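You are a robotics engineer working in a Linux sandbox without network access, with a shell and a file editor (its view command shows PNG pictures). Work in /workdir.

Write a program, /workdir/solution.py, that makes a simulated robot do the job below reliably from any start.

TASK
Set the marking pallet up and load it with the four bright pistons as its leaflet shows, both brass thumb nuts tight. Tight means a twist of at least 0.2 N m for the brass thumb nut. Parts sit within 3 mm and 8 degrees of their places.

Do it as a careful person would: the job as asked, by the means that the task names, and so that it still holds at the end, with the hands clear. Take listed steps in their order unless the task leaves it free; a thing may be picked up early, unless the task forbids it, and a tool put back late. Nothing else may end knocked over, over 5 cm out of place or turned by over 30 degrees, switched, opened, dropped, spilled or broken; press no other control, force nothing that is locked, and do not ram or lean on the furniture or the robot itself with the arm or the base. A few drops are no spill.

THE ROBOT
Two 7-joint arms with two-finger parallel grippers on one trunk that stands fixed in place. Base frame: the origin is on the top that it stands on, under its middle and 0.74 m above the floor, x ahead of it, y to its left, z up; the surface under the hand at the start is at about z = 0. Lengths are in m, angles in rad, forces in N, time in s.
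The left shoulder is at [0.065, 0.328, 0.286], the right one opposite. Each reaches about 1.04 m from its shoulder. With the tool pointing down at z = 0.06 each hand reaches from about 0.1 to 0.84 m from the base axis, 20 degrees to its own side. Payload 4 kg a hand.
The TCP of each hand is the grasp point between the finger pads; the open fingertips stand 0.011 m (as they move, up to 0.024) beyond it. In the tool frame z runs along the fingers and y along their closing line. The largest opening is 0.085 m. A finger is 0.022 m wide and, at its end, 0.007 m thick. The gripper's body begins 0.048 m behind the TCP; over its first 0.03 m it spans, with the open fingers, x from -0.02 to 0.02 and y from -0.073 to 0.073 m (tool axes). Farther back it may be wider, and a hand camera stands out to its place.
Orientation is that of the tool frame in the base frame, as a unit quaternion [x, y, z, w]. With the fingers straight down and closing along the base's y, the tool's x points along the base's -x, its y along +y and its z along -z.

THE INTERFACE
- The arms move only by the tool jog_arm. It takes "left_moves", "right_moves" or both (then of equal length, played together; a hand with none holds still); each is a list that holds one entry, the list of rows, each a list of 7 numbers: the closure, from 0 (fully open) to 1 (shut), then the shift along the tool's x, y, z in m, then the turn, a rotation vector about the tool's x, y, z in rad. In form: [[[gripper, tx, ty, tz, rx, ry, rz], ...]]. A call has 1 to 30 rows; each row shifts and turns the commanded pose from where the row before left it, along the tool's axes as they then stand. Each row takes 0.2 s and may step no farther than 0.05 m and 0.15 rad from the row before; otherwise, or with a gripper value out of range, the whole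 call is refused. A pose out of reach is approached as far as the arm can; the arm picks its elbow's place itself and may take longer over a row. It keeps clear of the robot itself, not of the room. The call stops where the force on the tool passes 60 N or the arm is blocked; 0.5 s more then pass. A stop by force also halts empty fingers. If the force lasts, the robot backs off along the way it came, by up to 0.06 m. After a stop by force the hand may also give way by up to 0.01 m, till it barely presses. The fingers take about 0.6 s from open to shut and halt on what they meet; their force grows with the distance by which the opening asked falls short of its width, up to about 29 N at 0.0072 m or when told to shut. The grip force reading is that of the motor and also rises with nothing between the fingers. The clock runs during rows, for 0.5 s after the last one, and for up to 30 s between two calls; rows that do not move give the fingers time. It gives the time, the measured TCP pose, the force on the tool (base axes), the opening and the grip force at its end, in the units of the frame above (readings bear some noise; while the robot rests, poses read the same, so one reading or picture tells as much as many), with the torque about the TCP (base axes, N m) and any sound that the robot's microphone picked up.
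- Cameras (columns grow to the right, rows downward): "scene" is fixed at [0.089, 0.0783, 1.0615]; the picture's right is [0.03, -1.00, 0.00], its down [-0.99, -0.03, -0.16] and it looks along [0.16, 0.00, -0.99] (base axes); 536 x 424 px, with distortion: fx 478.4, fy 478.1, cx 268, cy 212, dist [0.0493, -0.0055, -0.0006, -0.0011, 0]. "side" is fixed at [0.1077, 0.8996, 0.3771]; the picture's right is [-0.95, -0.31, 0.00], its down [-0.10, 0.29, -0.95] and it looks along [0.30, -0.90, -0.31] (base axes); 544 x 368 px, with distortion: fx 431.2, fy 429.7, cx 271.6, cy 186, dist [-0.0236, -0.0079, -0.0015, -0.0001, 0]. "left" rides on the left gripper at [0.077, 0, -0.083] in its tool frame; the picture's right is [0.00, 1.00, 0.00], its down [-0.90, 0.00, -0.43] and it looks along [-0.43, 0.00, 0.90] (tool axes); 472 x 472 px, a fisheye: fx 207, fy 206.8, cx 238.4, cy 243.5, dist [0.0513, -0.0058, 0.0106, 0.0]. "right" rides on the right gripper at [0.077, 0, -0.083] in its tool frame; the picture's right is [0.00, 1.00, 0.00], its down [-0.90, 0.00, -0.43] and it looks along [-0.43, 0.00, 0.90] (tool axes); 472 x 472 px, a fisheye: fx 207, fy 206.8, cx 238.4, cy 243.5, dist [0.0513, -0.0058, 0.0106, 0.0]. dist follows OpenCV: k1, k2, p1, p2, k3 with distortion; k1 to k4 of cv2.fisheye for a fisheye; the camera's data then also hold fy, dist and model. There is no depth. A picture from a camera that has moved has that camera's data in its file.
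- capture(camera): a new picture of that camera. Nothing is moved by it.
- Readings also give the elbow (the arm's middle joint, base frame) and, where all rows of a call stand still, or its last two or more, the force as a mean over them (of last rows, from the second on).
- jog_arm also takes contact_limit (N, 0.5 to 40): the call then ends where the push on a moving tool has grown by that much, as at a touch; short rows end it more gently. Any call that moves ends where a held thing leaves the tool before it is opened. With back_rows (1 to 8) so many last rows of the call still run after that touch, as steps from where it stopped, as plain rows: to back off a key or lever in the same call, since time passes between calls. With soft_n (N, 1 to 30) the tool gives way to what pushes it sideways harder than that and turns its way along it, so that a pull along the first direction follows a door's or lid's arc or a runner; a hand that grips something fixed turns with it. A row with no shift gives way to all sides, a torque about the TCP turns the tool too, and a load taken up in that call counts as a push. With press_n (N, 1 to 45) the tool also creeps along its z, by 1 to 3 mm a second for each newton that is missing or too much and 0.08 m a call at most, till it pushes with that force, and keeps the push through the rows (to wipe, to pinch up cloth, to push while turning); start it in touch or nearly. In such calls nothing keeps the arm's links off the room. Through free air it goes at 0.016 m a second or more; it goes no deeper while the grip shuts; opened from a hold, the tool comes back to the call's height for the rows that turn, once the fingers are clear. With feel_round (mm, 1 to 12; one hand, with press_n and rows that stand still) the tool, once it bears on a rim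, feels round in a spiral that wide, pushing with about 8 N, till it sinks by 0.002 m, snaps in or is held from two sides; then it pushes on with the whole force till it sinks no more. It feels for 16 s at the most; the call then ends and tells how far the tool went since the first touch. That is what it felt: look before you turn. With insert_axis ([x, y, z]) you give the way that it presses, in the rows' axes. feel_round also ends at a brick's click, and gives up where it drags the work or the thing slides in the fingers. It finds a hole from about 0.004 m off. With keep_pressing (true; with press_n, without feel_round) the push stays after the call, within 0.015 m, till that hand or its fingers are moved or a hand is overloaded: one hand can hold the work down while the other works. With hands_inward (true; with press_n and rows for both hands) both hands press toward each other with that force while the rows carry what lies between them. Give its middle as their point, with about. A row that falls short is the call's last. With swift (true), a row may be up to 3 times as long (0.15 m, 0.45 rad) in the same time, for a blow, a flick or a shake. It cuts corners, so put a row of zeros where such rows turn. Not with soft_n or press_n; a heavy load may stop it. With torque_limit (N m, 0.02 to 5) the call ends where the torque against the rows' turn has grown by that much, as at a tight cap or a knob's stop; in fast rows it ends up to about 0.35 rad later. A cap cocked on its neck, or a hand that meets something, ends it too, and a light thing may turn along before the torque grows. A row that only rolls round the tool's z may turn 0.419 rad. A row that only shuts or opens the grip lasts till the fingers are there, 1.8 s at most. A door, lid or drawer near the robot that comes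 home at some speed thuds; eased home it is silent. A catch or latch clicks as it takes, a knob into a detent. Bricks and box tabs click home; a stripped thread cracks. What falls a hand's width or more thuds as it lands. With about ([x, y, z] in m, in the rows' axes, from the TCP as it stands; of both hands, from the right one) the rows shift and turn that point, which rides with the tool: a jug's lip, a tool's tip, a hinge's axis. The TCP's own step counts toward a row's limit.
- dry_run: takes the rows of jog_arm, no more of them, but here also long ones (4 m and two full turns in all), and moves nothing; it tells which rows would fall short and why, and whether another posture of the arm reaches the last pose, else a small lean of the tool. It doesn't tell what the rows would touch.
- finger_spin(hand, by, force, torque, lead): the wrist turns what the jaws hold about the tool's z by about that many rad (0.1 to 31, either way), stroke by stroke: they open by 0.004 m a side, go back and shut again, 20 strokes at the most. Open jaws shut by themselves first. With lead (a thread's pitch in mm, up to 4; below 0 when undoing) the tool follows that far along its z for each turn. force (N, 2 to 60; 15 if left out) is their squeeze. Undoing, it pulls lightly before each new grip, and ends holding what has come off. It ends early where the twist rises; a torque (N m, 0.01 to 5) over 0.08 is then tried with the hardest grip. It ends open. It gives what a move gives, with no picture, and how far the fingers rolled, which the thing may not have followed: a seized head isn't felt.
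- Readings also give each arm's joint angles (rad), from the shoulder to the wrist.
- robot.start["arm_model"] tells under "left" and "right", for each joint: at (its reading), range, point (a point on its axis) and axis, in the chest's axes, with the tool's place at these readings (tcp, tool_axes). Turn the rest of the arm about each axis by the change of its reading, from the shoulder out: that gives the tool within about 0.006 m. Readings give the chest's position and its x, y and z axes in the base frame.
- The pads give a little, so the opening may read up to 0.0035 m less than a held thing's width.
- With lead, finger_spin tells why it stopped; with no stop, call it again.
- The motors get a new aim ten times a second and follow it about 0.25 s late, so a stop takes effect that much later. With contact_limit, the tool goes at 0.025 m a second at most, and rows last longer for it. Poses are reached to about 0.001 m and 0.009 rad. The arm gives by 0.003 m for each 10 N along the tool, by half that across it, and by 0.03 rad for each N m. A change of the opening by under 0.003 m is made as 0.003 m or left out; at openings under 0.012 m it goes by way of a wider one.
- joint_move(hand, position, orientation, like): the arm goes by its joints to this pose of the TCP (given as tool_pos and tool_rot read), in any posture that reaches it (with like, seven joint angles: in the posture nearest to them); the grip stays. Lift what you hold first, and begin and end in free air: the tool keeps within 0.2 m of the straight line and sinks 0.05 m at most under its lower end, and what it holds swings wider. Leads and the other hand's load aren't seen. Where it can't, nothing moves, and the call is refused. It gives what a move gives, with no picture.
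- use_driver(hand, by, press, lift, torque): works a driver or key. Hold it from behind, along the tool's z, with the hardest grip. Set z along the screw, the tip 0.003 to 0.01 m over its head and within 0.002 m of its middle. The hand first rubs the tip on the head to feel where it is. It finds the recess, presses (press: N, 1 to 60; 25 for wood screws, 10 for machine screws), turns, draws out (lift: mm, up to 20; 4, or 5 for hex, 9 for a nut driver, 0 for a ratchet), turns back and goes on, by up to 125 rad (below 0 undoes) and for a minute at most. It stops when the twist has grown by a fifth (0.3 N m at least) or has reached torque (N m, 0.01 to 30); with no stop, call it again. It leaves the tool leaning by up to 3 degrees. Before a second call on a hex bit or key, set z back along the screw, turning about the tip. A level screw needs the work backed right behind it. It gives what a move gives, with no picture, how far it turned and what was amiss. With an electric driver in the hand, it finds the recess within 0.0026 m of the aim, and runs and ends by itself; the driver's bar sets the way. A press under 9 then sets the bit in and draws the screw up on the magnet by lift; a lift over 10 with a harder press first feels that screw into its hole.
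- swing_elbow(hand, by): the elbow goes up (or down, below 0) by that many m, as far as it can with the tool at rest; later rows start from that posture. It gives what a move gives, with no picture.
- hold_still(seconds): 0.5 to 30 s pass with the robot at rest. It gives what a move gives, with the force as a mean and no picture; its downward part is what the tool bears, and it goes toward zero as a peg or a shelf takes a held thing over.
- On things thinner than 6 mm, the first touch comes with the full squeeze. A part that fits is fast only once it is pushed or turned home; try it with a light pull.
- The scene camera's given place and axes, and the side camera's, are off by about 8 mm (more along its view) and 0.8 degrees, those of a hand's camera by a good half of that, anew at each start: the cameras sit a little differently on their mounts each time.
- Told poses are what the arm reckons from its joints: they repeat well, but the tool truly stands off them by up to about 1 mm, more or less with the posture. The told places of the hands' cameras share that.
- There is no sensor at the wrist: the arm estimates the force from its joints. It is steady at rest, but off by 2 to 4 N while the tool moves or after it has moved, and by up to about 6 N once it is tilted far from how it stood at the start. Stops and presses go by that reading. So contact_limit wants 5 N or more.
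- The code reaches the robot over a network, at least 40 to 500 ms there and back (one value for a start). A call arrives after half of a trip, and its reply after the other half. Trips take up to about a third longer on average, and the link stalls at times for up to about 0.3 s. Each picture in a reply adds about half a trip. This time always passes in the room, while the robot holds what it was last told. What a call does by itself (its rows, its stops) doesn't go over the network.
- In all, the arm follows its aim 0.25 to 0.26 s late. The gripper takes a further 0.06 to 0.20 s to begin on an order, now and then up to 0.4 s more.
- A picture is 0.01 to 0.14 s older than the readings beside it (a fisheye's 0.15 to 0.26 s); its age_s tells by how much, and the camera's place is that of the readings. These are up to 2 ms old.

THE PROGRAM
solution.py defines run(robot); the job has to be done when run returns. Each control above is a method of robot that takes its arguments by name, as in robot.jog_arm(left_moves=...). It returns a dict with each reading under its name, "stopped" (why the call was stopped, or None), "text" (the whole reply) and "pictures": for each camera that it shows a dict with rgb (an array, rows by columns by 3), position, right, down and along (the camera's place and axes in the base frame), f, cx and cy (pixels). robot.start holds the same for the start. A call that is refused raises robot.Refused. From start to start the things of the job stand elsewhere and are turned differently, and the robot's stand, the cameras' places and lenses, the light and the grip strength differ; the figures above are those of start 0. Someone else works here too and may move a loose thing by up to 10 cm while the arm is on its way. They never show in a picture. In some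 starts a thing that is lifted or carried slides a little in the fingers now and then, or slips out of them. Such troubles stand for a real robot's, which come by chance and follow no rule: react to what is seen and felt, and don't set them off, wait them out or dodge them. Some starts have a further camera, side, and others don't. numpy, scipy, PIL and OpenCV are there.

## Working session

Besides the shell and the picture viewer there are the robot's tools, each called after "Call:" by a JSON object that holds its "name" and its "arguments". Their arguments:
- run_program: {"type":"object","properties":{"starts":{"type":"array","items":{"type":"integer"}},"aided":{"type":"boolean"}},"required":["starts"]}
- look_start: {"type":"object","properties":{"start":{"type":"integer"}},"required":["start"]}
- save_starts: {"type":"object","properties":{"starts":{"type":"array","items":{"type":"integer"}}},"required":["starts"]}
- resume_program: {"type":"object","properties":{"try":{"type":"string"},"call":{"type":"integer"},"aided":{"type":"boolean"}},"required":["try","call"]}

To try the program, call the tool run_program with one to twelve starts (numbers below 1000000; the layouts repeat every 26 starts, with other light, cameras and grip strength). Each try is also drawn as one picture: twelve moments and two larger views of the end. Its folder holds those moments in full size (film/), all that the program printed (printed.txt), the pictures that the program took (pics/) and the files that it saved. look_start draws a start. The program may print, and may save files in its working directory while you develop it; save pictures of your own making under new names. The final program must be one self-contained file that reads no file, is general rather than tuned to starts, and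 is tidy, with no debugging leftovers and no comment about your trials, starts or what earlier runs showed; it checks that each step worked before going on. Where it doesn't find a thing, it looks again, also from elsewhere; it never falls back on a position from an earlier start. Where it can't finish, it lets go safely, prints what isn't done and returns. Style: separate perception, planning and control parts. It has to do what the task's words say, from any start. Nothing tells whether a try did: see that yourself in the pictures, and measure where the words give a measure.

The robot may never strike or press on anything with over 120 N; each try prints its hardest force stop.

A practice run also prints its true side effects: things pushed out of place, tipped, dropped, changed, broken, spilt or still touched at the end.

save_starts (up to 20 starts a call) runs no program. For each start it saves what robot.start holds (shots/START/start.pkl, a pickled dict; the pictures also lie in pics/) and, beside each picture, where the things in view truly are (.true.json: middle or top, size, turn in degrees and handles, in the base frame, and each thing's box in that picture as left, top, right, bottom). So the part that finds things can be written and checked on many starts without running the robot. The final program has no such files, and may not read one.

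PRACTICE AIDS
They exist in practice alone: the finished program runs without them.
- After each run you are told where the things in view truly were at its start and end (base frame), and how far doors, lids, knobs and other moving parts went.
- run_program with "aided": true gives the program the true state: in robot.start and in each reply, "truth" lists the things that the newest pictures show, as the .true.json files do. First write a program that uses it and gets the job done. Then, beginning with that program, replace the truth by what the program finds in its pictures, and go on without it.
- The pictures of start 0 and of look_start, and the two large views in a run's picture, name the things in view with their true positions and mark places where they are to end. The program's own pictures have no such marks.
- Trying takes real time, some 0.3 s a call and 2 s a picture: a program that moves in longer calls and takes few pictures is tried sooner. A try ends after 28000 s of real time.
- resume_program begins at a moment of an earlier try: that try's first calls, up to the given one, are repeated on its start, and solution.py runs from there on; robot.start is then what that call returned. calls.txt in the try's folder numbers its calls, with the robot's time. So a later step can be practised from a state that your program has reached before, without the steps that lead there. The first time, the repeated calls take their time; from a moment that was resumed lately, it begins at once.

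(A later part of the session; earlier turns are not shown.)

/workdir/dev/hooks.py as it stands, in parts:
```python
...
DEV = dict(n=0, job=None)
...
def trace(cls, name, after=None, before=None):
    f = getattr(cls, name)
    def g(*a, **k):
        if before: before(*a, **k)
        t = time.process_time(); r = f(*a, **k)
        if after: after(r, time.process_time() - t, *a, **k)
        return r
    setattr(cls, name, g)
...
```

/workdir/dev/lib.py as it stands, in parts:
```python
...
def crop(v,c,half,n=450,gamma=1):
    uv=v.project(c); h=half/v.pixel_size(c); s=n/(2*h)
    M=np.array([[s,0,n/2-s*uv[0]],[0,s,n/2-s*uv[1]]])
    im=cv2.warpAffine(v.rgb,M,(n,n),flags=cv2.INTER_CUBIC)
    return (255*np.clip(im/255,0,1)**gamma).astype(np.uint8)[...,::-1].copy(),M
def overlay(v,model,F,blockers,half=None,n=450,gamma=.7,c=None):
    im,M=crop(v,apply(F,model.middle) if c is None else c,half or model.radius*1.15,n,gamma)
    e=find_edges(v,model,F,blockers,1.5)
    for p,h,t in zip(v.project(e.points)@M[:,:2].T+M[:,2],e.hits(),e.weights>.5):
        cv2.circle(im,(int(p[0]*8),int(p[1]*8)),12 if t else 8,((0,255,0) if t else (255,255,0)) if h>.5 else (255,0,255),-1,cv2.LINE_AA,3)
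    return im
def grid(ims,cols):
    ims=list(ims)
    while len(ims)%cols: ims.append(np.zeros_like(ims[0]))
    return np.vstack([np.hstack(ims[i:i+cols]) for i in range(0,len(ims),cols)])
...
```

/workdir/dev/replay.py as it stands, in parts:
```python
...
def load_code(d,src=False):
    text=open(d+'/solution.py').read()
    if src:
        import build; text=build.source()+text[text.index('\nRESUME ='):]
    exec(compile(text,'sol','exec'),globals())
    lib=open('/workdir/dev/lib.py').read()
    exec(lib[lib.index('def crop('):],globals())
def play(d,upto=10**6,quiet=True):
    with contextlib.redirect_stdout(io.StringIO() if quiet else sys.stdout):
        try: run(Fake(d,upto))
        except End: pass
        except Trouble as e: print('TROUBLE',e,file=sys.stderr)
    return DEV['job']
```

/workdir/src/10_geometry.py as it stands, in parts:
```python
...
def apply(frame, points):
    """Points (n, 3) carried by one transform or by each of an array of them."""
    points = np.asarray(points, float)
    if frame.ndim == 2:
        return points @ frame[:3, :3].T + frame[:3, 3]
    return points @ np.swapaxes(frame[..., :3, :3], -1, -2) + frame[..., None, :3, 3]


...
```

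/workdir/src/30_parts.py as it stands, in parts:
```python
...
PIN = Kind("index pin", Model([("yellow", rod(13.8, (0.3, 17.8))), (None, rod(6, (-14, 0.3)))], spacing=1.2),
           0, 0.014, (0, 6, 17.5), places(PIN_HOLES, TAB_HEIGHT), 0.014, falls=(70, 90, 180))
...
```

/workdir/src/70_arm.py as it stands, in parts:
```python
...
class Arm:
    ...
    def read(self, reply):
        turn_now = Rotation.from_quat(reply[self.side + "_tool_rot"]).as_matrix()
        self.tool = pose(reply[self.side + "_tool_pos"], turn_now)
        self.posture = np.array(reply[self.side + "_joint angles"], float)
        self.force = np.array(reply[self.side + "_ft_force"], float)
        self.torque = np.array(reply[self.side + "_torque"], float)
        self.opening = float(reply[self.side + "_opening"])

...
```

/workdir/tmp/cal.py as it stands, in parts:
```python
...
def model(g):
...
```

```bash
cd /workdir && cut -c1-260 runs/012_start17/printed.txt | sed -n 1,330p
```

```text
  #1 r joint  [ 483.8 -353.7  394.7] e F[-0.2  0.2 -0.4] op 85.1 t 6 
  #2 r joint  [ 307.6 -623.6  497.1] e F[-0.2  0.9 -1.1] op 85.1 t 10 
  #3 l joint  [384.8 -18.2 294.8] e F[-1.7  1.1 -0.2] op 85.1 t 13 
  #4 l jog_a  [385.  -17.9 295.1] e[-0.2  0.   0.1] F[-1.6  1.2 -0.3] op 85.1 t 14 
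  #5 capture
  #6 l joint  [236.1  -1.4 167.3] e F[ 0.6 -0.1  1.1] op 85.1 t 16 
  #7 l jog_a  [236.4  -1.5 167.1] e[ 0.1 -0.1  0.3] F[0.6 0.  1. ] op 85.1 t 17 
  #8 capture
  #9 l joint  [310.1  58.1 121.4] e F[-1.8 -0.4  0.8] op 85.1 t 23 
  #10 l jog_a  [310.1  58.2 121.3] e[-0.3 -0.3  0.5] F[-1.7 -0.4  1. ] op 85.1 t 24 
  #11 capture
  #12 l joint  [384.  -14.9 206.5] e F[-1.   1.2 -0.2] op 85.1 t 31 
  #13 l jog_a  [383.9 -15.  206.5] e[ 0.2  0.4 -0.3] F[-1.   1.3 -0.3] op 85.1 t 32 
  #14 capture
  #15 l joint  [366.7 168.5 166.9] e F[-0.4  0.2  0. ] op 85.1 t 47 
  #16 l jog_a  [366.7 168.4 166.9] e[0.2 0.  0.1] F[-0.4  0.1  0. ] op 85.1 t 48 
  #17 capture
     + blue spigot (325.4 262.0 20.0) yaw -0.2 tilt 0.0 sc 0.83 gr 2.00 S
     + red spigot (255.2 263.1 20.0) yaw 0.6 tilt 0.0 sc 0.82 gr 2.04 S
     + red spigot (117.3 132.9 11.9) yaw -15.1 tilt 12.5 sc 0.80 gr 2.10 L
     + index pin (162.2 197.9 14.0) yaw -0.0 tilt 0.0 sc 0.87 gr 2.06 S
     + index pin (179.0 118.8 14.0) yaw -0.0 tilt 0.0 sc 0.83 gr 1.92 S
     + thumb nut (485.7 313.5 20.0) yaw -0.0 tilt 0.0 sc 0.83 gr 2.23 S
     + index pin (492.9 -31.3 14.0) yaw 0.1 tilt 0.0 sc 0.73 gr 1.89 S
     + mask plate (425.9 -189.9 0.0) yaw 86.4 tilt 0.0 sc 0.92 gr 2.13 S
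     + narrow piston (168.4 -9.3 -0.0) yaw -30.0 tilt 0.0 sc 0.86 gr 1.86 S
     + wide piston (71.2 -98.9 -0.0) yaw -87.9 tilt 0.0 sc 0.90 gr 2.19 S
     + wide piston (291.5 -190.8 -0.0) yaw 63.8 tilt 0.0 sc 0.88 gr 1.99 S
     + key (460.2 243.3 20.0) yaw 87.3 tilt 0.0 sc 0.71 gr 1.97 S
     + spacer sleeve (439.5 325.8 20.0) yaw 0.0 tilt 0.0 sc 0.93 gr 2.12 S
     + narrow piston (190.8 -269.8 0.0) yaw -55.9 tilt 0.0 sc 0.86 gr 1.97 S
     + blue spigot (247.3 417.0 10.7) yaw 105.6 tilt 24.9 sc 0.68 gr 2.15 L
     + thumb nut (485.5 369.3 20.0) yaw -0.0 tilt 0.0 sc 0.81 gr 1.83 S
== mount (-2.7 0.5 1.1) yaw -0.0 tilt 0.2 pallet (352.4 57.7 18.0) yaw -87.7 tilt 0.0
  #18 l joint  [388.3 277.9 196.8] e F[-1.2 -0.8 -0.4] op 85.1 t 62 
  #19 l jog_a  [388.3 278.  196.9] e[-0.3  0.1 -0.1] F[-1.1 -0.8 -0.4] op 85.1 t 62 
  #20 capture
     + index pin (423.6 427.9 14.0) yaw 0.0 tilt 0.0 sc 0.83 gr 1.39 S
     + spacer sleeve (438.1 370.3 20.0) yaw 0.1 tilt 0.0 sc 0.89 gr 1.18 S
  #21 l joint  [357.1 243.6 196.8] e F[0.1 0.7 0.1] op 85.1 t 70 
  #22 l jog_a  [357.2 243.6 196.9] e[-0.2  0.2 -0.1] F[0.1 0.7 0. ] op 85.1 t 71 
  #23 capture
== SURVEY
     blue spigot (325.3 262.3 20.0) yaw -0.2 tilt 0.0 sc 0.81 gr 1.41 S
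     blue spigot (244.6 419.8 9.8) yaw 110.0 tilt 26.5 sc 0.84 gr 1.42 L
     index pin (161.9 198.4 14.0) yaw 0.0 tilt 0.0 sc 0.92 gr 1.32 S
     index pin (177.9 119.6 14.0) yaw -0.6 tilt 0.0 sc 0.82 gr 1.17 S
     index pin (493.8 -31.2 14.0) yaw -0.1 tilt 0.0 sc 0.93 gr 1.48 S
     index pin (423.6 427.9 14.0) yaw 0.0 tilt 0.0 sc 0.83 gr 1.39 S
     key (460.5 243.4 20.0) yaw 85.4 tilt 0.0 sc 0.88 gr 1.38 S
     mask plate (425.9 -189.9 0.0) yaw 86.4 tilt 0.0 sc 0.92 gr 2.13 S
     narrow piston (168.3 -8.9 -0.0) yaw -28.1 tilt 0.0 sc 0.94 gr 1.17 S
     narrow piston (190.8 -269.8 0.0) yaw -55.9 tilt 0.0 sc 0.86 gr 1.97 S
     red spigot (254.7 263.6 20.0) yaw -0.1 tilt 0.0 sc 0.86 gr 1.27 S
     red spigot (117.5 133.1 11.6) yaw -15.6 tilt 12.2 sc 0.85 gr 1.33 L
     spacer sleeve (438.1 322.0 20.0) yaw -1.5 tilt 0.0 sc 1.08 gr 1.13 S
     spacer sleeve (438.1 370.3 20.0) yaw 0.1 tilt 0.0 sc 0.89 gr 1.18 S
     thumb nut (485.9 313.6 20.0) yaw 0.1 tilt 0.0 sc 0.97 gr 1.20 S
     thumb nut (486.0 369.7 20.0) yaw 0.4 tilt 0.0 sc 0.91 gr 1.25 S
     wide piston (71.2 -98.9 -0.0) yaw -87.9 tilt 0.0 sc 0.90 gr 2.19 S
     wide piston (291.8 -190.8 -0.0) yaw 56.3 tilt 0.0 sc 1.04 gr 1.43 S
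== STATE 23 blue spigot
== PICK blue spigot (244.6 419.8 9.8) yaw 110.0 tilt 26.5 sc 0.84 gr 1.42 L left cost 0.7 pitch 0 goal 0.2s
  #24 l joint  [243.9 467.2 105.7] e F[ 1.7 -0.3  1.2] op 85.1 t 79 
  #25 l jog_a  [243.9 467.2 105.7] e[-0.  -0.3  0.4] F[ 1.7 -0.3  1.3] op 38.5 t 81 
  #26 capture
     focus blue spigot (245.4 419.1 11.2) yaw 109.3 tilt 26.5 sc 0.86 gr 0.97 L d [-1.5 -0.4  0.9] r [-0.8  0.2 -0.9]
  #27 l jog_a  [243.  467.1 106.4] e[-0.3  0.5 -0.4] F[1.5 0.4 1. ] op 38.5 t 82 
  #28 l jog_a {'contact_limit': 9} [244.5 435.4  44.6] e[-0.2 -0.   0.5] F[0.2 1.6 1.5] op 38.5 t 86 
  #29 capture
     focus blue spigot (245.5 419.1 11.4) yaw 109.9 tilt 26.8 sc 0.71 gr 0.67 L d [-0.1 -0.1  0.1] r [0.6 0.2 0.8]
  #30 l jog_a  [244.8 435.6  43.8] e[ 0.1  0.2 -0.3] F[0.3 1.8 1.4] op 14.8 t 88 
  #31 l jog_a  [244.7 436.1 164.5] e[ 0.   0.7 -0.3] F[ 0.1  0.5 -0.8] op 14.8 t 90 
== PUT (310.8 96.1 18.0) yaw -87.7 tilt 0.0 cost 0.5
  #32 l joint  [320.  318.8 155.1] e F[-1.3  1.7  0.9] op 14.8 t 93 
  #33 l joint  [310.6  95.6 167.2] e F[-0.1  1.3 -0.4] op 14.8 t 96 
  #34 l jog_a  [310.6  95.9 167.1] e[-0.2 -0.4  0.1] F[-0.1  1.4 -0.5] op 14.8 t 96 
  #35 capture
     held sup 0.77 n 219 shift [-1.2 -0.5 -0.3] rot [ 0.4 -0.7 -0.4]
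     pallet sup 0.97 n 579 d [ 0.2  0.  -0. ] r [ 0. -0.  0.]
  #36 l jog_a  [311.1  94.9 166.9] e[ 0.6 -0.4 -0.1] F[-0.5  1.  -0.5] op 14.8 t 98 
  #37 l jog_a  [310.7  94.8  69.6] e[ 0.2 -0.5 -0.2] F[-1.4 -0.3  1.2] op 14.8 t 100 
  #38 capture
     held sup 0.81 n 218 shift [-0.2  0.2 -0.2] rot [0.2 0.1 0.1]
     pallet sup 0.97 n 461 d [-0.5 -0.3 -0. ] r [-0.1 -0.  -0. ]
  #39 l jog_a  [310.6  95.   66.8] e[ 0.  -0.5 -0.7] F[-1.1 -0.4  0.9] op 14.8 t 101 
  #40 l jog_a {'contact_limit': 8.0} [310.9  94.9  63.8] e[ 0.3 -0.6 11.3] F[-0.7  0.4  2.8] op 14.8 t 103 stopped in row 5 (left hand): the force on the tool changed by as much as was asked; the commanded pose now lies on the row's line, as far along as the t
  #41 l jog_a {'press_n': 10, 'feel_round': 3.0} [310.4  96.1  53.6] e[ -0.5   1.2 -10.2] F[-0.6  0.9  2.2] op 14.8 t 108 the left tool went since the first touch: [-0.0006, 0.0013, -0.0101] | stopped in row 2 (left hand): it sank and bears again, or is held f
  #42 l jog_a {'contact_limit': 8.0} [310.4  96.1  53.6] e[0.  0.  1.1] F[-0.8  1.4  4.4] op 14.8 t 109 
  #43 l jog_a  [310.4  96.1  52.6] e[0.  0.  0.1] F[-0.3  1.2  1.6] op 21.1 t 110 
  #44 l jog_a  [310.6  96.5 102.9] e[0.2 0.4 0.4] F[-0.7 -0.2 -0.8] op 21.1 t 112 
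  #45 capture
     seated blue spigot (310.7 96.7 17.6) yaw -88.6 tilt 1.1 sc 0.77 gr 0.89 S vs release d [ 0.2 -0.2  0.5] r [ 0.   0.7 -0.9] vs goal d [-0.3  0.2 -0.4] r [ 0.9  0.5 -0.9]
     pallet sup 0.97 n 492 d [0.2 0.4 0.1] r [-0.  -0.1  0. ]
  #46 l jog_a  [310.7  96.2 167.4] e[0.3 0.1 0.4] F[-1.   0.1 -1.7] op 21.1 t 113 
== STATE 46 blue spigot
== PICK blue spigot (325.3 262.3 20.0) yaw -0.2 tilt 0.0 sc 0.81 gr 1.41 S left cost 0.5 pitch 0 goal 0.0s
  #47 l joint  [325.2 262.7 126.8] e F[-0.4 -0.8 -0.5] op 21.1 t 117 
  #48 l jog_a  [325.1 262.6 126.8] e[-0.2  0.3  0.1] F[-0.4 -0.8 -0.5] op 38.5 t 118 
  #49 capture
     focus blue spigot (325.1 262.9 20.0) yaw -0.2 tilt 0.0 sc 0.97 gr 0.97 S d [-0.3  0.6  0. ] r [-0.  0.  0.]
  #50 l jog_a  [325.2 262.6 126.8] e[ 0.1 -0.3  0.1] F[-0.4 -0.8 -0.5] op 38.5 t 119 
  #51 l jog_a {'contact_limit': 9} [325.  262.9  56. ] e[-0.1 -0.  -0.7] F[-0.7  0.8  1.8] op 38.5 t 123 
  #52 capture
     focus blue spigot (325.1 262.9 20.0) yaw -0.2 tilt 0.0 sc 0.94 gr 0.67 S d [ 0. -0.  0.] r [ 0.  0. -0.]
  #53 l jog_a  [325.2 262.8  56.2] e[ 0.1 -0.1 -0.5] F[-0.6  0.7  2. ] op 14.8 t 125 
  #54 l jog_a  [325.2 263.3 166.2] e[ 0.1  0.4 -0.5] F[-0.2  0.8 -1.9] op 14.8 t 127 
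== PUT (394.0 19.3 18.0) yaw 92.3 tilt 0.0 cost 0.3
  #55 l joint  [393.9  18.8 165.8] e F[-1.   1.5 -0.5] op 14.8 t 134 
  #56 l jog_a  [394.1  18.9 165.9] e[ 0.1 -0.3 -0.1] F[-1.   1.5 -0.4] op 14.8 t 135 
  #57 capture
     held sup 0.76 n 219 shift [-0.4  0.1  0.1] rot [ 0.2 -0.9  0. ]
     pallet sup 0.95 n 483 d [ 0.1 -0.   0.1] r [ 0.1 -0.1  0. ]
  #58 l jog_a  [394.   18.8 165.6] e[ 0.2 -0.2 -0.4] F[-0.8  1.  -0.3] op 14.8 t 136 
  #59 l jog_a  [394.2  19.8  68.9] e[ 0.4  0.8 -0.2] F[-0.9  0.   0.1] op 14.8 t 138 
  #60 capture
     held sup 0.77 n 219 shift [ 0.   0.1 -0.5] rot [ 0.2 -0.2  0.2]
     pallet sup 0.95 n 362 d [0.  0.  0.3] r [ 0.1 -0.2 -0. ]
  #61 l jog_a  [394.   19.4  66.3] e[ 0.4  0.5 -0.3] F[-0.7 -0.5  0.1] op 14.8 t 140 
  #62 l jog_a {'contact_limit': 8.0} [394.   19.1  54.5] e[0.4 0.2 2.9] F[0.1 0.  1.7] op 14.8 t 142 stopped in row 8 (left hand): the force on the tool changed by as much as was asked; the commanded pose now lies on the row's line, as far along as the tool go
  #63 l jog_a  [394.   19.1  54.5] e[0. 0. 0.] F[ 0.5 -0.1  1.4] op 21.1 t 144 
  #64 l jog_a  [393.4  19.1 104.4] e[-0.6  0.  -0.1] F[-0.2  0.4 -1.2] op 21.1 t 146 
  #65 capture
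     seated blue spigot (394.4 19.4 17.6) yaw 92.8 tilt 0.9 sc 0.79 gr 0.89 S vs release d [ 0.2 -0.1 -1.3] r [-1.1 -0.   0.4] vs goal d [ 0.2 -0.4 -0.4] r [-0.9  0.3  0.5]
     pallet sup 0.94 n 402 d [-0.2  0.1 -0. ] r [ 0.1 -0.1 -0. ]
  #66 l jog_a  [393.5  18.3 166.1] e[-0.5 -0.8  0.1] F[ 0.7  0.4 -0.9] op 21.1 t 147 
== STATE 66 red spigot
== PICK red spigot (255.3 263.1 20.0) yaw -0.4 tilt 0.0 sc 1.06 gr 0.89 S left cost 1.2 pitch 15 goal 0.3s
  #67 l joint  [278.9 262.6 132.7] e F[0.4 0.2 2.2] op 21.1 t 154 
  #68 l jog_a  [278.9 262.5 132.7] e[ 0.  -0.4  0.1] F[0.4 0.4 2.3] op 38.5 t 156 
  #69 capture
     focus red spigot (255.2 263.1 20.0) yaw -0.3 tilt 0.0 sc 1.07 gr 0.99 S d [-0.1 -0.   0. ] r [-0.   0.   0.1]
  #70 l jog_a  [278.9 262.5 132.7] e[ 0.1 -0.4  0.1] F[0.4 0.3 2.4] op 38.5 t 157 
  #71 l jog_a {'contact_limit': 9} [259.9 262.5  65.1] e[-0.8 -0.5  0.1] F[-0.7  0.6  1.9] op 38.5 t 160 
  #72 capture
     focus red spigot (255.1 263.1 20.0) yaw -0.1 tilt 0.0 sc 1.02 gr 0.68 S d [-0.1 -0.   0. ] r [-0.  -0.   0.2]
  #73 l jog_a  [260.3 262.5  65.3] e[-0.4 -0.5  0.3] F[-0.8  0.5  2.1] op 12.6 t 162 
  #74 l jog_a  [260.4 263.  175.3] e[-0.3 -0.   0.3] F[-0.4  0.1 -1.3] op 12.6 t 164 
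== PUT (390.9 99.4 18.0) yaw 92.2 tilt 0.0 cost 0.2
  #75 l joint  [390.6 104.5 175.4] e F[ 0.1  1.6 -0.4] op 12.6 t 169 
  #76 l jog_a  [390.6 104.6 175.4] e[-0.1  0.4  0.3] F[ 0.2  1.5 -0.3] op 12.6 t 170 
  #77 capture
     held sup 0.80 n 191 shift [-0.3  0.3 -0. ] rot [ 0.2 -0.5  0.4]
     pallet sup 0.85 n 412 d [ 0.2 -0.3  0.1] r [-0.  -0.1 -0. ]
  #78 l jog_a  [389.7 104.  175. ] e[-0.4  0.1 -0.1] F[0.6 1.7 0.5] op 12.6 t 171 
  #79 l jog_a  [389.6 104.2  78. ] e[-0.5  0.3 -0. ] F[0.9 1.2 0.7] op 12.6 t 174 
  #80 capture
     held sup 0.70 n 190 shift [-0.4 -0.1 -0.2] rot [ 0.1 -0.4 -0.3]
     pallet sup 0.75 n 307 d [-0.   0.2  0.5] r [ 0.1 -0.1  0.1]
  #81 l jog_a  [390.4 104.1  75.7] e[ 0.1  0.1 -0.1] F[-0.2  0.9  0.6] op 12.6 t 175 
  #82 l jog_a {'contact_limit': 8.0} [390.8 103.6  63.5] e[ 0.5 -0.4  2.7] F[-0.1  1.9  6.6] op 12.6 t 177 
  #83 l jog_a  [390.8 103.9  63.5] e[ 0.5 -0.1  2.7] F[0.7 1.5 2.4] op 21.8 t 179 
  #84 l jog_a  [389.9 104.3 110.8] e[-0.4  0.3  0. ] F[-0.2  0.9  0.7] op 21.8 t 180 
  #85 capture
     seated red spigot (391.4 98.7 17.4) yaw 92.1 tilt 1.4 sc 0.84 gr 0.88 S vs release d [ 0.2 -0.2 -1.4] r [ 0.2  0.9 -0. ] vs goal d [-0.6 -0.6 -0.6] r [ 0.3  1.3 -0.2]
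     pallet sup 0.77 n 320 d [-0.1  0.3  0.2] r [ 0.1 -0.1 -0. ]
  #86 l jog_a  [390.1 103.9 175.5] e[-0.2 -0.1  0.4] F[ 0.   1.  -0.2] op 21.8 t 182 
== STATE 86 red spigot
== PICK red spigot (117.5 133.1 11.6) yaw -15.6 tilt 12.2 sc 0.85 gr 1.33 L left cost 0.7 pitch 0 goal 0.0s
  #87 l joint  [114.2 109.6 122.6] e F[ 0.  -0.2  0. ] op 21.8 t 184 
  #88 l jog_a  [114.6 109.  122.9] e[-0.1 -0.2  0.1] F[ 0.   0.1 -0.4] op 38.1 t 185 
  #89 capture
     focus red spigot (117.5 133.2 11.6) yaw -16.0 tilt 12.4 sc 0.92 gr 0.96 L d [ 0.   0.1 -0. ] r [ 0.1  0.3 -0.4]
  #90 l jog_a  [115.6 109.2 123. ] e[0.3 0.3 0.3] F[-0.9  0.1  0. ] op 38.1 t 187 
  #91 l jog_a {'contact_limit': 9} [116.7 124.1  54.3] e[ 0.   0.2 -0.1] F[-0.6 -0.2  0.7] op 38.1 t 191 
  #92 capture
     focus red spigot (117.8 133.0 11.3) yaw -16.2 tilt 12.1 sc 0.92 gr 0.68 L d [ 0.3 -0.2 -0.2] r [-0.1 -1.2 -0.1]
  #93 l jog_a  [116.8 124.   54.4] e[0.1 0.1 0. ] F[-0.6 -0.1  0.9] op 12.6 t 192 
  #94 l jog_a  [116.6 123.9 174.3] e[-0.1  0.   0.4] F[-1.9  0.1 -1.3] op 12.6 t 195 
== PUT (314.3 16.3 18.0) yaw -87.8 tilt 0.0 cost 0.2
  #95 l joint  [314.3  15.7 173.6] e F[-1.8 -0.2 -1.1] op 12.6 t 201 
  #96 l jog_a  [314.2  15.8 173.6] e[-0.1  0.1 -0.3] F[-1.8 -0.2 -1.1] op 12.6 t 201 
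  #97 capture
     held sup 0.81 n 183 shift [-1.   0.5  0.6] rot [-0.4 -1.2  0.7]
     pallet sup 0.93 n 348 d [-0.  -0.5  0.1] r [-0.  -0.   0.1]
  #98 l jog_a  [314.5  15.1 174. ] e[ 0.3 -0.4  0.1] F[-1.1 -0.1 -1.6] op 12.6 t 202 
  #99 l jog_a  [313.9  16.1  77.1] e[-0.3  0.6 -0.4] F[-0.7  0.8  0.4] op 12.6 t 205 
  #100 capture
     held sup 0.70 n 178 shift [ 0.6 -0.  -0.5] rot [-0.1  2.8  0.6]
     pallet sup 0.81 n 225 d [-0.2 -0.   0.3] r [ 0.1  0.1 -0.1]
  #101 l jog_a  [314.4  14.3  75.4] e[ 0.3 -0.1  0.4] F[-1.1  0.5 -0.1] op 12.6 t 206 
  #102 l jog_a {'contact_limit': 8.0} [314.   14.1  62.9] e[-0.1 -0.3  2.9] F[-1.4  0.3  2.3] op 12.6 t 209 stopped in row 8 (left hand): the force on the tool changed by as much as was asked; the commanded pose now lies on the row's line, as far along as the 
  #103 l jog_a  [314.   14.1  62.9] e[0. 0. 0.] F[-1.1  0.2  1.8] op 21.8 t 210 
  #104 l jog_a  [314.   14.3 113.6] e[0.  0.2 0.7] F[-0.6  0.5 -0.9] op 21.8 t 212 
  #105 capture
     seated red spigot (314.2 17.1 17.3) yaw -86.7 tilt 1.4 sc 0.74 gr 0.92 S vs release d [-1.1  0.6 -1.6] r [0.6 1.4 1. ] vs goal d [-0.7  0.4 -0.7] r [0.5 1.3 1. ]
     pallet sup 0.83 n 233 d [-0.4 -0.1 -0.2] r [0.2 0.  0. ]
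  #106 l jog_a  [313.8  14.6 174. ] e[-0.2  0.5  0.1] F[-1.8  0.  -0.5] op 21.8 t 213 
== STATE 106 index pin
== PICK index pin (178.9 118.9 14.0) yaw 0.6 tilt 0.0 sc 1.05 gr 0.55 S left cost 0.5 pitch 8 goal 0.6s
  #107 l joint  [185.4 108.3 113.2] e F[-0.5 -0.5  0.3] op 21.8 t 216 
  #108 l jog_a  [185.5 108.3 113.2] e[ 0.5  0.  -0.2] F[-0.5 -0.4  0.2] op 40.0 t 217 
  #109 capture
     focus index pin (178.9 118.9 14.0) yaw 1.8 tilt 0.0 sc 0.98 gr 0.91 S d [ 0. -0.  0.] r [-0.  -0.   1.2]
  #110 l jog_a  [185.5 108.2 113.2] e[ 0.5 -0.  -0.2] F[-0.5 -0.5  0.2] op 40.0 t 218 
  #111 l jog_a {'contact_limit': 9} [179.6 116.6  44. ] e[-0.6 -0.1 -0.1] F[-0.1 -0.1  1.1] op 40.0 t 222 
  #112 capture
     focus index pin (178.9 119.0 14.0) yaw 1.0 tilt 0.0 sc 0.85 gr 0.62 S d [0.  0.1 0. ] r [ 0.  -0.  -0.8]
  #113 l jog_a  [179.7 116.5  44.1] e[-0.5 -0.2  0. ] F[-0.1 -0.2  1.2] op 14.1 t 223 
  #114 l jog_a  [179.6 116.8 164.1] e[-0.6  0.1  0. ] F[-0.3  0.2 -0.7] op 14.1 t 226 
== PUT (271.8 15.1 23.5) yaw -132.7 tilt 0.0 cost 0.3
  #115 l joint  [269.5  15.3 163.5] e F[-0.6  1.   1.4] op 14.1 t 233 
  #116 l jog_a  [269.5  15.3 163.6] e[ 0.1 -0.3 -0.4] F[-0.6  1.   1.3] op 14.1 t 233 
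  #117 capture
     held sup 0.78 n 55 shift [-2.2  1.   1.4] rot [ 0.1 -8.8  0. ]
     pallet sup 0.87 n 232 d [0.4 0.7 0.1] r [ 0.   0.  -0.1]
  #118 l jog_a  [271.   14.  164.1] e[ 0.1 -0.1  0.1] F[-0.7  0.   1.5] op 14.1 t 235 
  #119 l jog_a  [271.   14.5  74.2] e[0.1 0.4 0.1] F[-1.   0.7  1.1] op 14.1 t 237 
  #120 capture
     held sup 0.83 n 39 shift [ 0.2 -0.6  0.1] rot [-0.1  1.6  0. ]
     pallet sup 0.80 n 197 d [0.  0.5 0.5] r [0.1 0.  0. ]
  #121 l jog_a  [271.   14.4  72.2] e[-0.1 -0.3  0.1] F[-1.1  0.1  0.3] op 14.1 t 238 
  #122 l jog_a {'contact_limit': 8.0} [271.9  14.6  68. ] e[ 0.8 -0.1 14.9] F[-0.5  1.1  1. ] op 14.1 t 240 stopped in row 6 (left hand): the force on the tool changed by as much as was asked; the commanded pose now lies on the row's line, as far along as the 
  #123 l jog_a {'press_n': 10, 'feel_round': 3.0} [271.9  11.4  61.8] e[ 0.  -3.2 -6.2] F[-0.4  1.   1.6] op 14.1 t 246 the left tool went since the first touch: [-0.0002, -0.0028, -0.006] | stopped in row 2 (left hand): it sank and bears again, or is held fro
  #124 l jog_a {'contact_limit': 8.0} [271.8  11.4  61.8] e[-0.1  0.   8.7] F[-0.5  1.3  1.5] op 14.1 t 248 stopped in row 4 (left hand): the force on the tool changed by as much as was asked; the commanded pose now lies on the row's line, as far along as the 
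  #125 l jog_a {'press_n': 10, 'feel_round': 3.0} [270.1  15.3  51.1] e[ -1.7   3.9 -10.7] F[-0.3 -1.1  3.2] op 14.1 t 255 the left tool went since the first touch: [-0.0018, 0.004, -0.0106] | stopped in row 2 (left hand): it sank and bears again, or is held f
  #126 l jog_a {'contact_limit': 8.0} [270.1  15.6  52.6] e[ 0.   0.3 -0.5] F[-0.2 -0.7  0.7] op 14.1 t 256 
  #127 l jog_a  [270.1  15.6  52.7] e[ 0.   0.3 -0.4] F[-0.6  0.1  1.1] op 22.9 t 257 
  #128 l jog_a  [270.6  15.3 103.3] e[0.5 0.  0.2] F[ 0.2  0.4 -0.2] op 22.9 t 259 
  #129 capture
     seated index pin (272.0 15.1 22.3) yaw -132.5 tilt 1.9 sc 0.88 gr 0.87 S vs release d [ 0.5 -0.4  1.3] r [0.2 0.9 0.2] vs goal d [-0.4 -1.  -1.2] r [ 1.8 -0.4  0. ]
     pallet sup 0.86 n 219 d [-0.1 -0.3  0.2] r [ 0.1  0.1 -0.1]
  #130 l jog_a  [269.9  15.3 163.8] e[-0.2  0.  -0.2] F[-0.5 -0.5  0.3] op 22.9 t 261 
== STATE 130 index pin
== PICK index pin (493.8 -31.2 14.0) yaw -0.1 tilt 0.0 sc 0.93 gr 1.48 S left cost 0.4 pitch 0 goal 0.1s
  #131 l joint  [494.  -31.2 113.7] e F[-1.2  0.4  0.9] op 22.9 t 263 
  #132 l jog_a  [493.9 -31.4 114.1] e[ 0.1 -0.2 -0.1] F[-1.1  0.2  0.8] op 39.6 t 264 
  #133 capture
     focus index pin (493.1 -30.6 14.0) yaw -2.2 tilt 0.0 sc 1.08 gr 0.91 S d [-0.7  0.7  0. ] r [-0.  -0.  -2.2]
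  #134 l jog_a  [493.3 -30.2 114. ] e[ 0.2  0.4 -0.2] F[-0.6 -0.3  0.7] op 39.6 t 266 
  #135 l jog_a {'contact_limit': 9} [493.2 -30.7  43.3] e[ 0.1 -0.1 -0.9] F[ 0.6 -0.1  1.8] op 39.6 t 269 
  #136 capture
     focus index pin (493.1 -30.6 14.0) yaw -4.9 tilt 0.0 sc 0.96 gr 0.62 S d [-0. -0. -0.] r [-0.   0.  -2.7]
  #137 l jog_a  [493.3 -30.7  43.6] e[ 0.2 -0.1 -0.6] F[ 0.7 -0.2  2. ] op 14.1 t 271 
  #138 l jog_a  [492.6 -30.8 164.1] e[-0.5 -0.2 -0.1] F[-0.3  0.1 -0.2] op 14.1 t 273 
== PUT (433.4 101.1 23.5) yaw -12.8 tilt 0.0 cost 0.4
  #139 l joint  [433.2 101.  163.7] e F[ 0.9 -1.2  0.9] op 14.1 t 275 
  #140 l jog_a  [433.4 100.7 163.3] e[-0.1 -0.4  0. ] F[ 1.1 -1.2  1. ] op 14.1 t 276 
  #141 capture
     held sup 0.78 n 37 shift [-2.4  0.6  3.1] rot [ 0.1 -3.5  0.1]
     pallet sup 0.95 n 261 d [ 0.1 -0.6 -0.1] r [ 0.  -0.   0.1]
  #142 l jog_a  [431.8 100.  163.8] e[-0.2 -0.4  0.5] F[0.4 1.  1.1] op 14.1 t 277 
  #143 l jog_a  [431.1 101.1  75. ] e[-0.9  0.7 -0. ] F[-1.  -0.7  2.6] op 14.1 t 280 
  #144 capture
     held sup 0.82 n 38 shift [-0.1 -0.4 -0.1] rot [ 0.1 -0.2  0.1]
     pallet sup 0.95 n 193 d [0.1 0.1 0.4] r [0.1 0.  0. ]
  #145 l jog_a  [431.6 101.2  73.2] e[-0.4  0.5  0.2] F[-1.4 -0.6  2.3] op 14.1 t 281 
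  #146 l jog_a {'contact_limit': 8.0} [431.7 101.   67.5] e[-0.3  0.3 13.5] F[-1.4 -0.6  2.7] op 14.1 t 283 stopped in row 7 (left hand): the force on the tool changed by as much as was asked; the commanded pose now lies on the row's line, as far along as the 
  #147 l jog_a {'press_n': 10, 'feel_round': 3.0} [432.5  99.6  64.9] e[ 0.8 -1.4 -2.6] F[1.8 2.7 8.5] op 14.1 t 300 the left tool went since the first touch: [0.0007, -0.0015, -0.0026]
  #148 l jog_a {'contact_limit': 8.0} [431.1  98.4  64.7] e[-1.4 -1.2 10.7] F[0.  0.6 1.6] op 13.7 t 301 stopped in row 4 (left hand): the force on the tool changed by as much as was asked; the commanded pose now lies on the row's line, as far along as the too
  #149 l jog_a {'press_n': 10, 'feel_round': 3.0} [430.1  97.8  61.2] e[-1.  -0.6 -3.5] F[2.2 2.8 5.8] op 13.7 t 318 the left tool went since the first touch: [-0.0006, -0.0008, -0.0033]
  #150 l jog_a {'contact_limit': 8.0} [431.9  98.2  58.6] e[1.8 0.4 4.6] F[-0.9  0.6  0.3] op 14.1 t 320 stopped in row 4 (left hand): the force on the tool changed by as much as was asked; the commanded pose now lies on the row's line, as far along as the too
  #151 l jog_a {'press_n': 10, 'feel_round': 3.0} [438.9  92.6  53.2] e[ 7.  -5.6 -5.4] F[0.1 4.  7.4] op 13.7 t 334 the left tool went since the first touch: [0.0065, -0.0052, -0.0052]
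  #152 l jog_a {'contact_limit': 8.0} [438.1  92.2  53.4] e[-0.8 -0.4 -0.6] F[0.7 2.7 6.1] op 13.7 t 335 
  #153 l jog_a  [437.6  92.1  53.3] e[-1.3 -0.5 -0.7] F[-0.5  1.1  0.6] op 22.9 t 336 
  #154 l jog_a  [437.   91.8 100.4] e[-1.9 -0.8 -3.6] F[-0.8  0.9  0.5] op 22.9 t 338 
  #155 capture
     seated index pin (440.6 92.9 22.0) yaw -12.0 tilt 2.0 sc 0.03 gr 0.88 S vs release d [2.1 1.1 1.1] r [-0.2  0.5 -0. ] vs goal d [-8.5 -7.4 -1.5] r [ 1.8  0.7 -0. ]
     pallet sup 0.95 n 251 d [-0.  -0.2  0.1] r [ 0.1 -0.   0. ]
  #156 l jog_a  [436.8  92.1 160.2] e[-2.1 -0.5 -3.1] F[-1.  -0.4 -0.6] op 22.9 t 339 
== STATE 156 index pin
== PICK index pin (162.0 198.6 14.0) yaw 4.0 tilt 0.0 sc 0.92 gr 0.92 S left cost 1.4 pitch 22 goal 1.9s
  #157 l joint  [178.9 170.1 108.5] e F[-0.6 -1.3 -0.9] op 22.9 t 349 
  #158 l jog_a  [178.9 169.9 108.5] e[0.2 0.2 0.2] F[-0.6 -1.1 -1.2] op 40.0 t 350 
  #159 capture
     focus index pin (162.1 198.6 14.0) yaw 1.5 tilt 0.0 sc 0.96 gr 0.91 S d [ 0.1 -0.   0. ] r [-0.  -0.  -2.5]
  #160 l jog_a  [179.  169.9 108.5] e[0.2 0.2 0.2] F[-0.6 -1.  -1. ] op 40.0 t 351 
  #161 l jog_a {'contact_limit': 9} [165.7 193.2  43. ] e[ 0.   0.8 -0.4] F[-1.4  0.   0.9] op 40.0 t 355 
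  #162 capture
     focus index pin (160.0 201.8 14.0) yaw 1.5 tilt 0.0 sc 0.87 gr 0.61 S d [-2.   3.2  0. ] r [0. 0. 0.]
  #163 l jog_a  [163.1 196.2  42.6] e[-0.5  0.6 -0.8] F[-0.9 -0.3 -0.1] op 40.0 t 356 
  #164 l jog_a  [163.1 196.1  42.6] e[-0.5  0.5 -0.8] F[-0.9 -0.3 -0.1] op 14.1 t 358 
  #165 l jog_a  [163.2 196.  163.5] e[-0.4  0.4  0.1] F[-1.1 -0.2 -1.9] op 14.1 t 360 
== PUT (268.7 94.5 23.5) yaw -72.7 tilt 0.0 cost 0.5
  #166 l joint  [264.5  89.9 162.2] e F[-0.3  2.   0.6] op 14.1 t 363 
  #167 l jog_a  [264.5  90.2 162.4] e[ 0.2  0.3 -0.2] F[-0.3  2.1  0.5] op 14.1 t 364 
  #168 capture
     held sup 0.80 n 48 shift [-1.   0.6  4.7] rot [ 0.   0.7 -0.4]
     pallet sup 0.90 n 270 d [-0.2  0.5 -0.5] r [ 0.  -0.  -0.1]
  #169 l jog_a  [262.7  87.4 162.2] e[-0.5 -0.3 -0.4] F[-0.2  1.8  0.3] op 14.1 t 365 
  #170 l jog_a  [263.2  88.3  75.1] e[-0.   0.6  0.2] F[-0.7  1.4  0.8] op 14.1 t 367 
  #171 capture
     held sup 0.85 n 41 shift [-0.6 -0.4  0.6] rot [ 0.1  0.8 -1.4]
     pallet sup 0.84 n 200 d [ 0.3  1.  -0.1] r [-0.   0.1  0. ]
  #172 l jog_a  [263.6  87.   73.9] e[0.4 0.3 0.8] F[-0.9  1.   0.5] op 14.1 t 368 
  #173 l jog_a {'contact_limit': 8.0} [262.7  86.3  66.9] e[-0.5 -0.4 12.8] F[-1.2  1.1  0.7] op 14.1 t 370 stopped in row 7 (left hand): the force on the tool changed by as much as was asked; the commanded pose now lies on the row's line, as far along as the 
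  #174 l jog_a {'press_n': 10, 'feel_round': 3.0} [262.5  81.3  60.8] e[-0.2 -5.  -6.1] F[-1.7  0.4  1.1] op 14.1 t 379 the left tool went since the first touch: [-0.0002, -0.0051, -0.0059] | stopped in row 2 (left hand): it sank and bears again, or is held fr
  #175 l jog_a {'contact_limit': 8.0} [262.5  81.2  60.8] e[ 0.  -0.1  6.7] F[-1.7  0.5  0.3] op 14.1 t 381 stopped in row 3 (left hand): the force on the tool changed by as much as was asked; the commanded pose now lies on the row's line, as far along as the 
  #176 l jog_a {'press_n': 10, 'feel_round': 3.0} [259.7  81.6  60.5] e[-2.8  0.4 -0.3] F[ 0.3 -1.1  5.7] op 14.1 t 398 the left tool went since the first touch: [-0.003, 0.0005, 0.0]
  #177 l jog_a {'contact_limit': 8.0} [259.3  82.8  60.6] e[-0.4  1.2  6.5] F[ 0.6  0.2 -1.1] op 14.1 t 399 stopped in row 3 (left hand): the force on the tool changed by as much as was asked; the commanded pose now lies on the row's line, as far along as the 
  #178 l jog_a {'press_n': 10, 'feel_round': 3.0} [260.5  80.   60.5] e[ 1.2 -2.8 -0.1] F[1.7 1.9 8.3] op 14.1 t 416 the left tool went since the first touch: [0.0011, -0.003, -0.0002]
  #179 l jog_a {'contact_limit': 8.0} [259.6  79.6  60.4] e[-0.9 -0.4  6.3] F[0.  0.8 2.2] op 14.1 t 417 stopped in row 4 (left hand): the force on the tool changed by as much as was asked; the commanded pose now lies on the row's line, as far along as the too
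  #180 l jog_a {'press_n': 10, 'feel_round': 3.0} [259.3  76.3  60.2] e[-0.3 -3.3 -0.2] F[2.2 1.9 7.8] op 14.1 t 435 the left tool went since the first touch: [0.0002, -0.0033, -0.0001]
  #181 l jog_a  [259.   76.1  60.2] e[-0.3 -0.2  0. ] F[-0.4  1.7  0.2] op 22.9 t 436 
  #182 l jog_a  [257.9  76.9 107.5] e[-1.4  0.6 -2.7] F[-0.3  1.  -1.5] op 22.9 t 438 
  #183 capture
     seated index pin (263.8 82.2 28.0) yaw -73.4 tilt 3.1 sc 0.83 gr 0.81 S vs release d [ 0.8 -3.4  0.3] r [1.5 2.3 0.3] vs goal d [12.  -6.9  4.5] r [1.6 2.7 0. ]
     pallet sup 0.84 n 228 d [-0.4 -0.1 -0.4] r [-0.   0.1 -0. ]
  #184 l jog_a  [258.5  77.2 160.6] e[-0.8  0.9 -2. ] F[-0.3  1.1 -1.1] op 22.9 t 439 
== STATE 184 index pin
== PICK index pin (263.8 82.2 28.0) yaw -73.4 tilt 3.1 sc 0.83 gr 0.81 S left cost 0.2 pitch 0 goal 0.1s
  #185 l joint  [261.   77.5 128.4] e F[-2.1  1.4  0.4] op 22.9 t 442 
  #186 l jog_a  [261.1  77.5 128.4] e[-0.1  0.1  0.4] F[-2.2  1.3  0.3] op 39.6 t 443 
  #187 capture
     focus index pin (261.9 80.1 28.0) yaw -78.4 tilt 3.1 sc 0.98 gr 0.92 S d [ 1.5 -2.5  0.2] r [ 0.  0. -5.]
  #188 l jog_a  [259.6  74.8 128.5] e[ 0.3 -0.4  0.5] F[-0.4  2.1 -0.2] op 39.6 t 444 
  #189 l jog_a {'contact_limit': 9} [261.1  78.5  57.9] e[-0.  -0.1 -0.3] F[-0.9  0.   0.9] op 39.6 t 447 
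  #190 capture
     focus index pin (262.4 80.9 28.0) yaw -80.0 tilt 3.1 sc 0.90 gr 0.62 S d [-0.8  0.7 -0.1] r [-0.  -0.  -1.6]
  #191 l jog_a  [261.8  79.7  58.1] e[ 0.2  0.2 -0.1] F[-1.3 -0.7  0.4] op 39.6 t 448 
  #192 l jog_a  [261.7  79.6  58.1] e[ 0.1  0.1 -0.1] F[-1.3 -0.7  0.4] op 14.1 t 450 
  #193 l jog_a  [261.4  79.9 165.1] e[-0.2  0.4  0.8] F[-0.6  0.2 -0.1] op 14.1 t 452 
== PUT (270.1 94.9 23.5) yaw -117.7 tilt 0.0 cost 0.1
  #194 l joint  [270.   94.6 164.1] e F[-1.4  0.1 -0.5] op 14.1 t 455 
  #195 l jog_a  [270.   94.7 163.9] e[-0.4 -0.3 -0.3] F[-1.4  0.1 -0.5] op 14.1 t 456 
  #196 capture
     held sup 0.79 n 40 shift [-0.6  0.6 -1. ] rot [ 0.   0.5 -0. ]
     pallet sup 0.86 n 211 d [ 0.4 -1.3  0.1] r [ 0.  -0.  -0.1]
  #197 l jog_a  [269.1  94.3 163.7] e[ 0.6  0.4 -0.5] F[-0.9  0.1 -0.5] op 14.1 t 457 
  #198 l jog_a  [268.3  93.7  71.4] e[-0.2 -0.2 -0.3] F[-1.   0.2  0.9] op 14.1 t 459 
  #199 capture
     held sup 0.83 n 54 shift [-0.   0.3 -0.5] rot [ 0.2 -1.1  0. ]
     pallet sup 0.83 n 180 d [0.2 1.1 0.2] r [-0.   0.  -0.2]
  #200 l jog_a  [270.3  93.5  68.9] e[ 0.3 -0.3 -0.3] F[-1.   0.3  0.8] op 14.1 t 460 
  #201 l jog_a {'contact_limit': 8.0} [269.6  94.1  64. ] e[-0.4  0.3 13.8] F[-0.4  0.7  2. ] op 14.1 t 462 stopped in row 5 (left hand): the force on the tool changed by as much as was asked; the commanded pose now lies on the row's line, as far along as the 
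  #202 l jog_a {'press_n': 10, 'feel_round': 3.0} [270.3  90.6  63.7] e[ 0.7 -3.5 -0.3] F[2.9 0.8 8.5] op 14.1 t 479 the left tool went since the first touch: [0.0005, -0.003, -0.0001]
  #203 l jog_a {'contact_limit': 8.0} [269.1  91.2  63.8] e[-1.2  0.6 13.6] F[0.9 0.4 2.1] op 14.1 t 480 stopped in row 3 (left hand): the force on the tool changed by as much as was asked; the commanded pose now lies on the row's line, as far along as the too
  #204 l jog_a {'press_n': 10, 'feel_round': 3.0} [266.   89.   57.9] e[-3.1 -2.2 -5.9] F[-2.3  0.8  2.3] op 14.1 t 487 the left tool went since the first touch: [-0.0026, -0.0026, -0.006] | stopped in row 2 (left hand): it sank and bears again, or is held fro
  #205 l jog_a {'contact_limit': 8.0} [266.1  89.   57.9] e[0.1 0.  7.7] F[-1.9  0.8  1.2] op 14.1 t 488 stopped in row 3 (left hand): the force on the tool changed by as much as was asked; the commanded pose now lies on the row's line, as far along as the too
  #206 l jog_a {'press_n': 10, 'feel_round': 3.0} [263.6  88.   57.5] e[-2.5 -1.  -0.4] F[ 0.9 -4.6  9.5] op 14.1 t 505 the left tool went since the first touch: [-0.0027, -0.001, 0.0]
```

View /workdir/runs/012_start17/film.png

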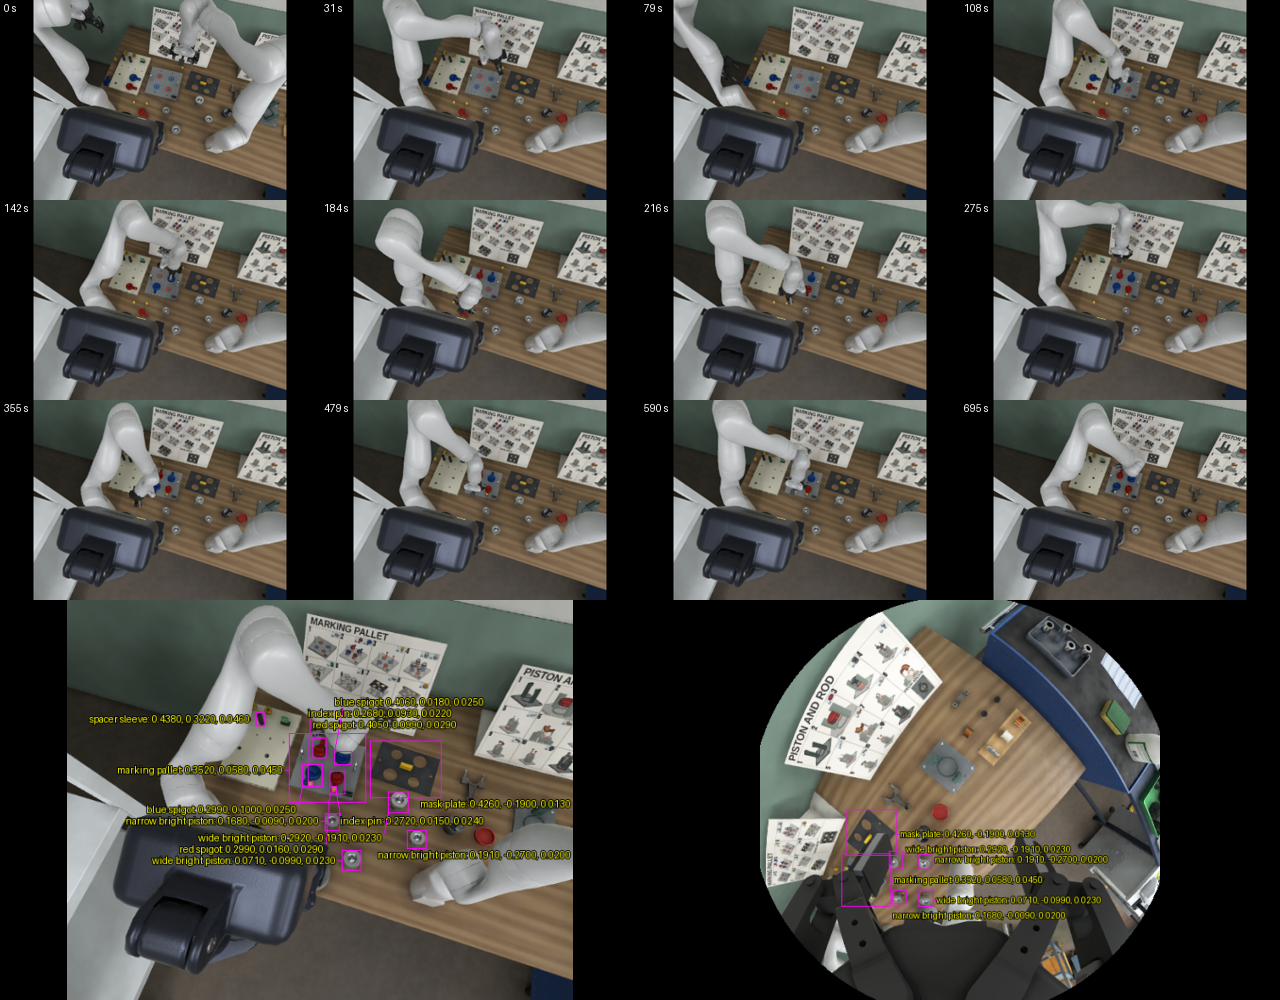

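```bash
cd /workdir && cat > tmp/r.py <<'EOF'
exec(open('dev/replay.py').read())
d='runs/012_start17'; load_code(d)
REC=[]
def aft(r,t,sc,v,k,tool,hold): REC.append((DEV['n'],v,v.blockers,k,tool.copy(),hold.copy(),r))
trace(Scene,'find_held',aft)
j=play(d,upto=240)
ims=[]
for n,v,b,k,tool,hold,r in REC:
    if k is PIN and n in (117,120,141,144,168,171):
        c=apply(tool@hold,k.model.middle)
        ims.append(crop(v,c,.035,400,.7)[0])
        ims.append(overlay(v,k.model,tool@hold,b,.035,400,c=c))
        ims.append(overlay(v,k.model,tool@r.frame,b,.035,400,c=c))
cv2.imwrite('tmp/a.png',grid(ims[:9],3)); cv2.imwrite('tmp/b.png',grid(ims[9:],3))
EOF
time python3 tmp/r.py
```

```text
real	0m25.302s
user	0m28.227s
sys	0m1.622s
```

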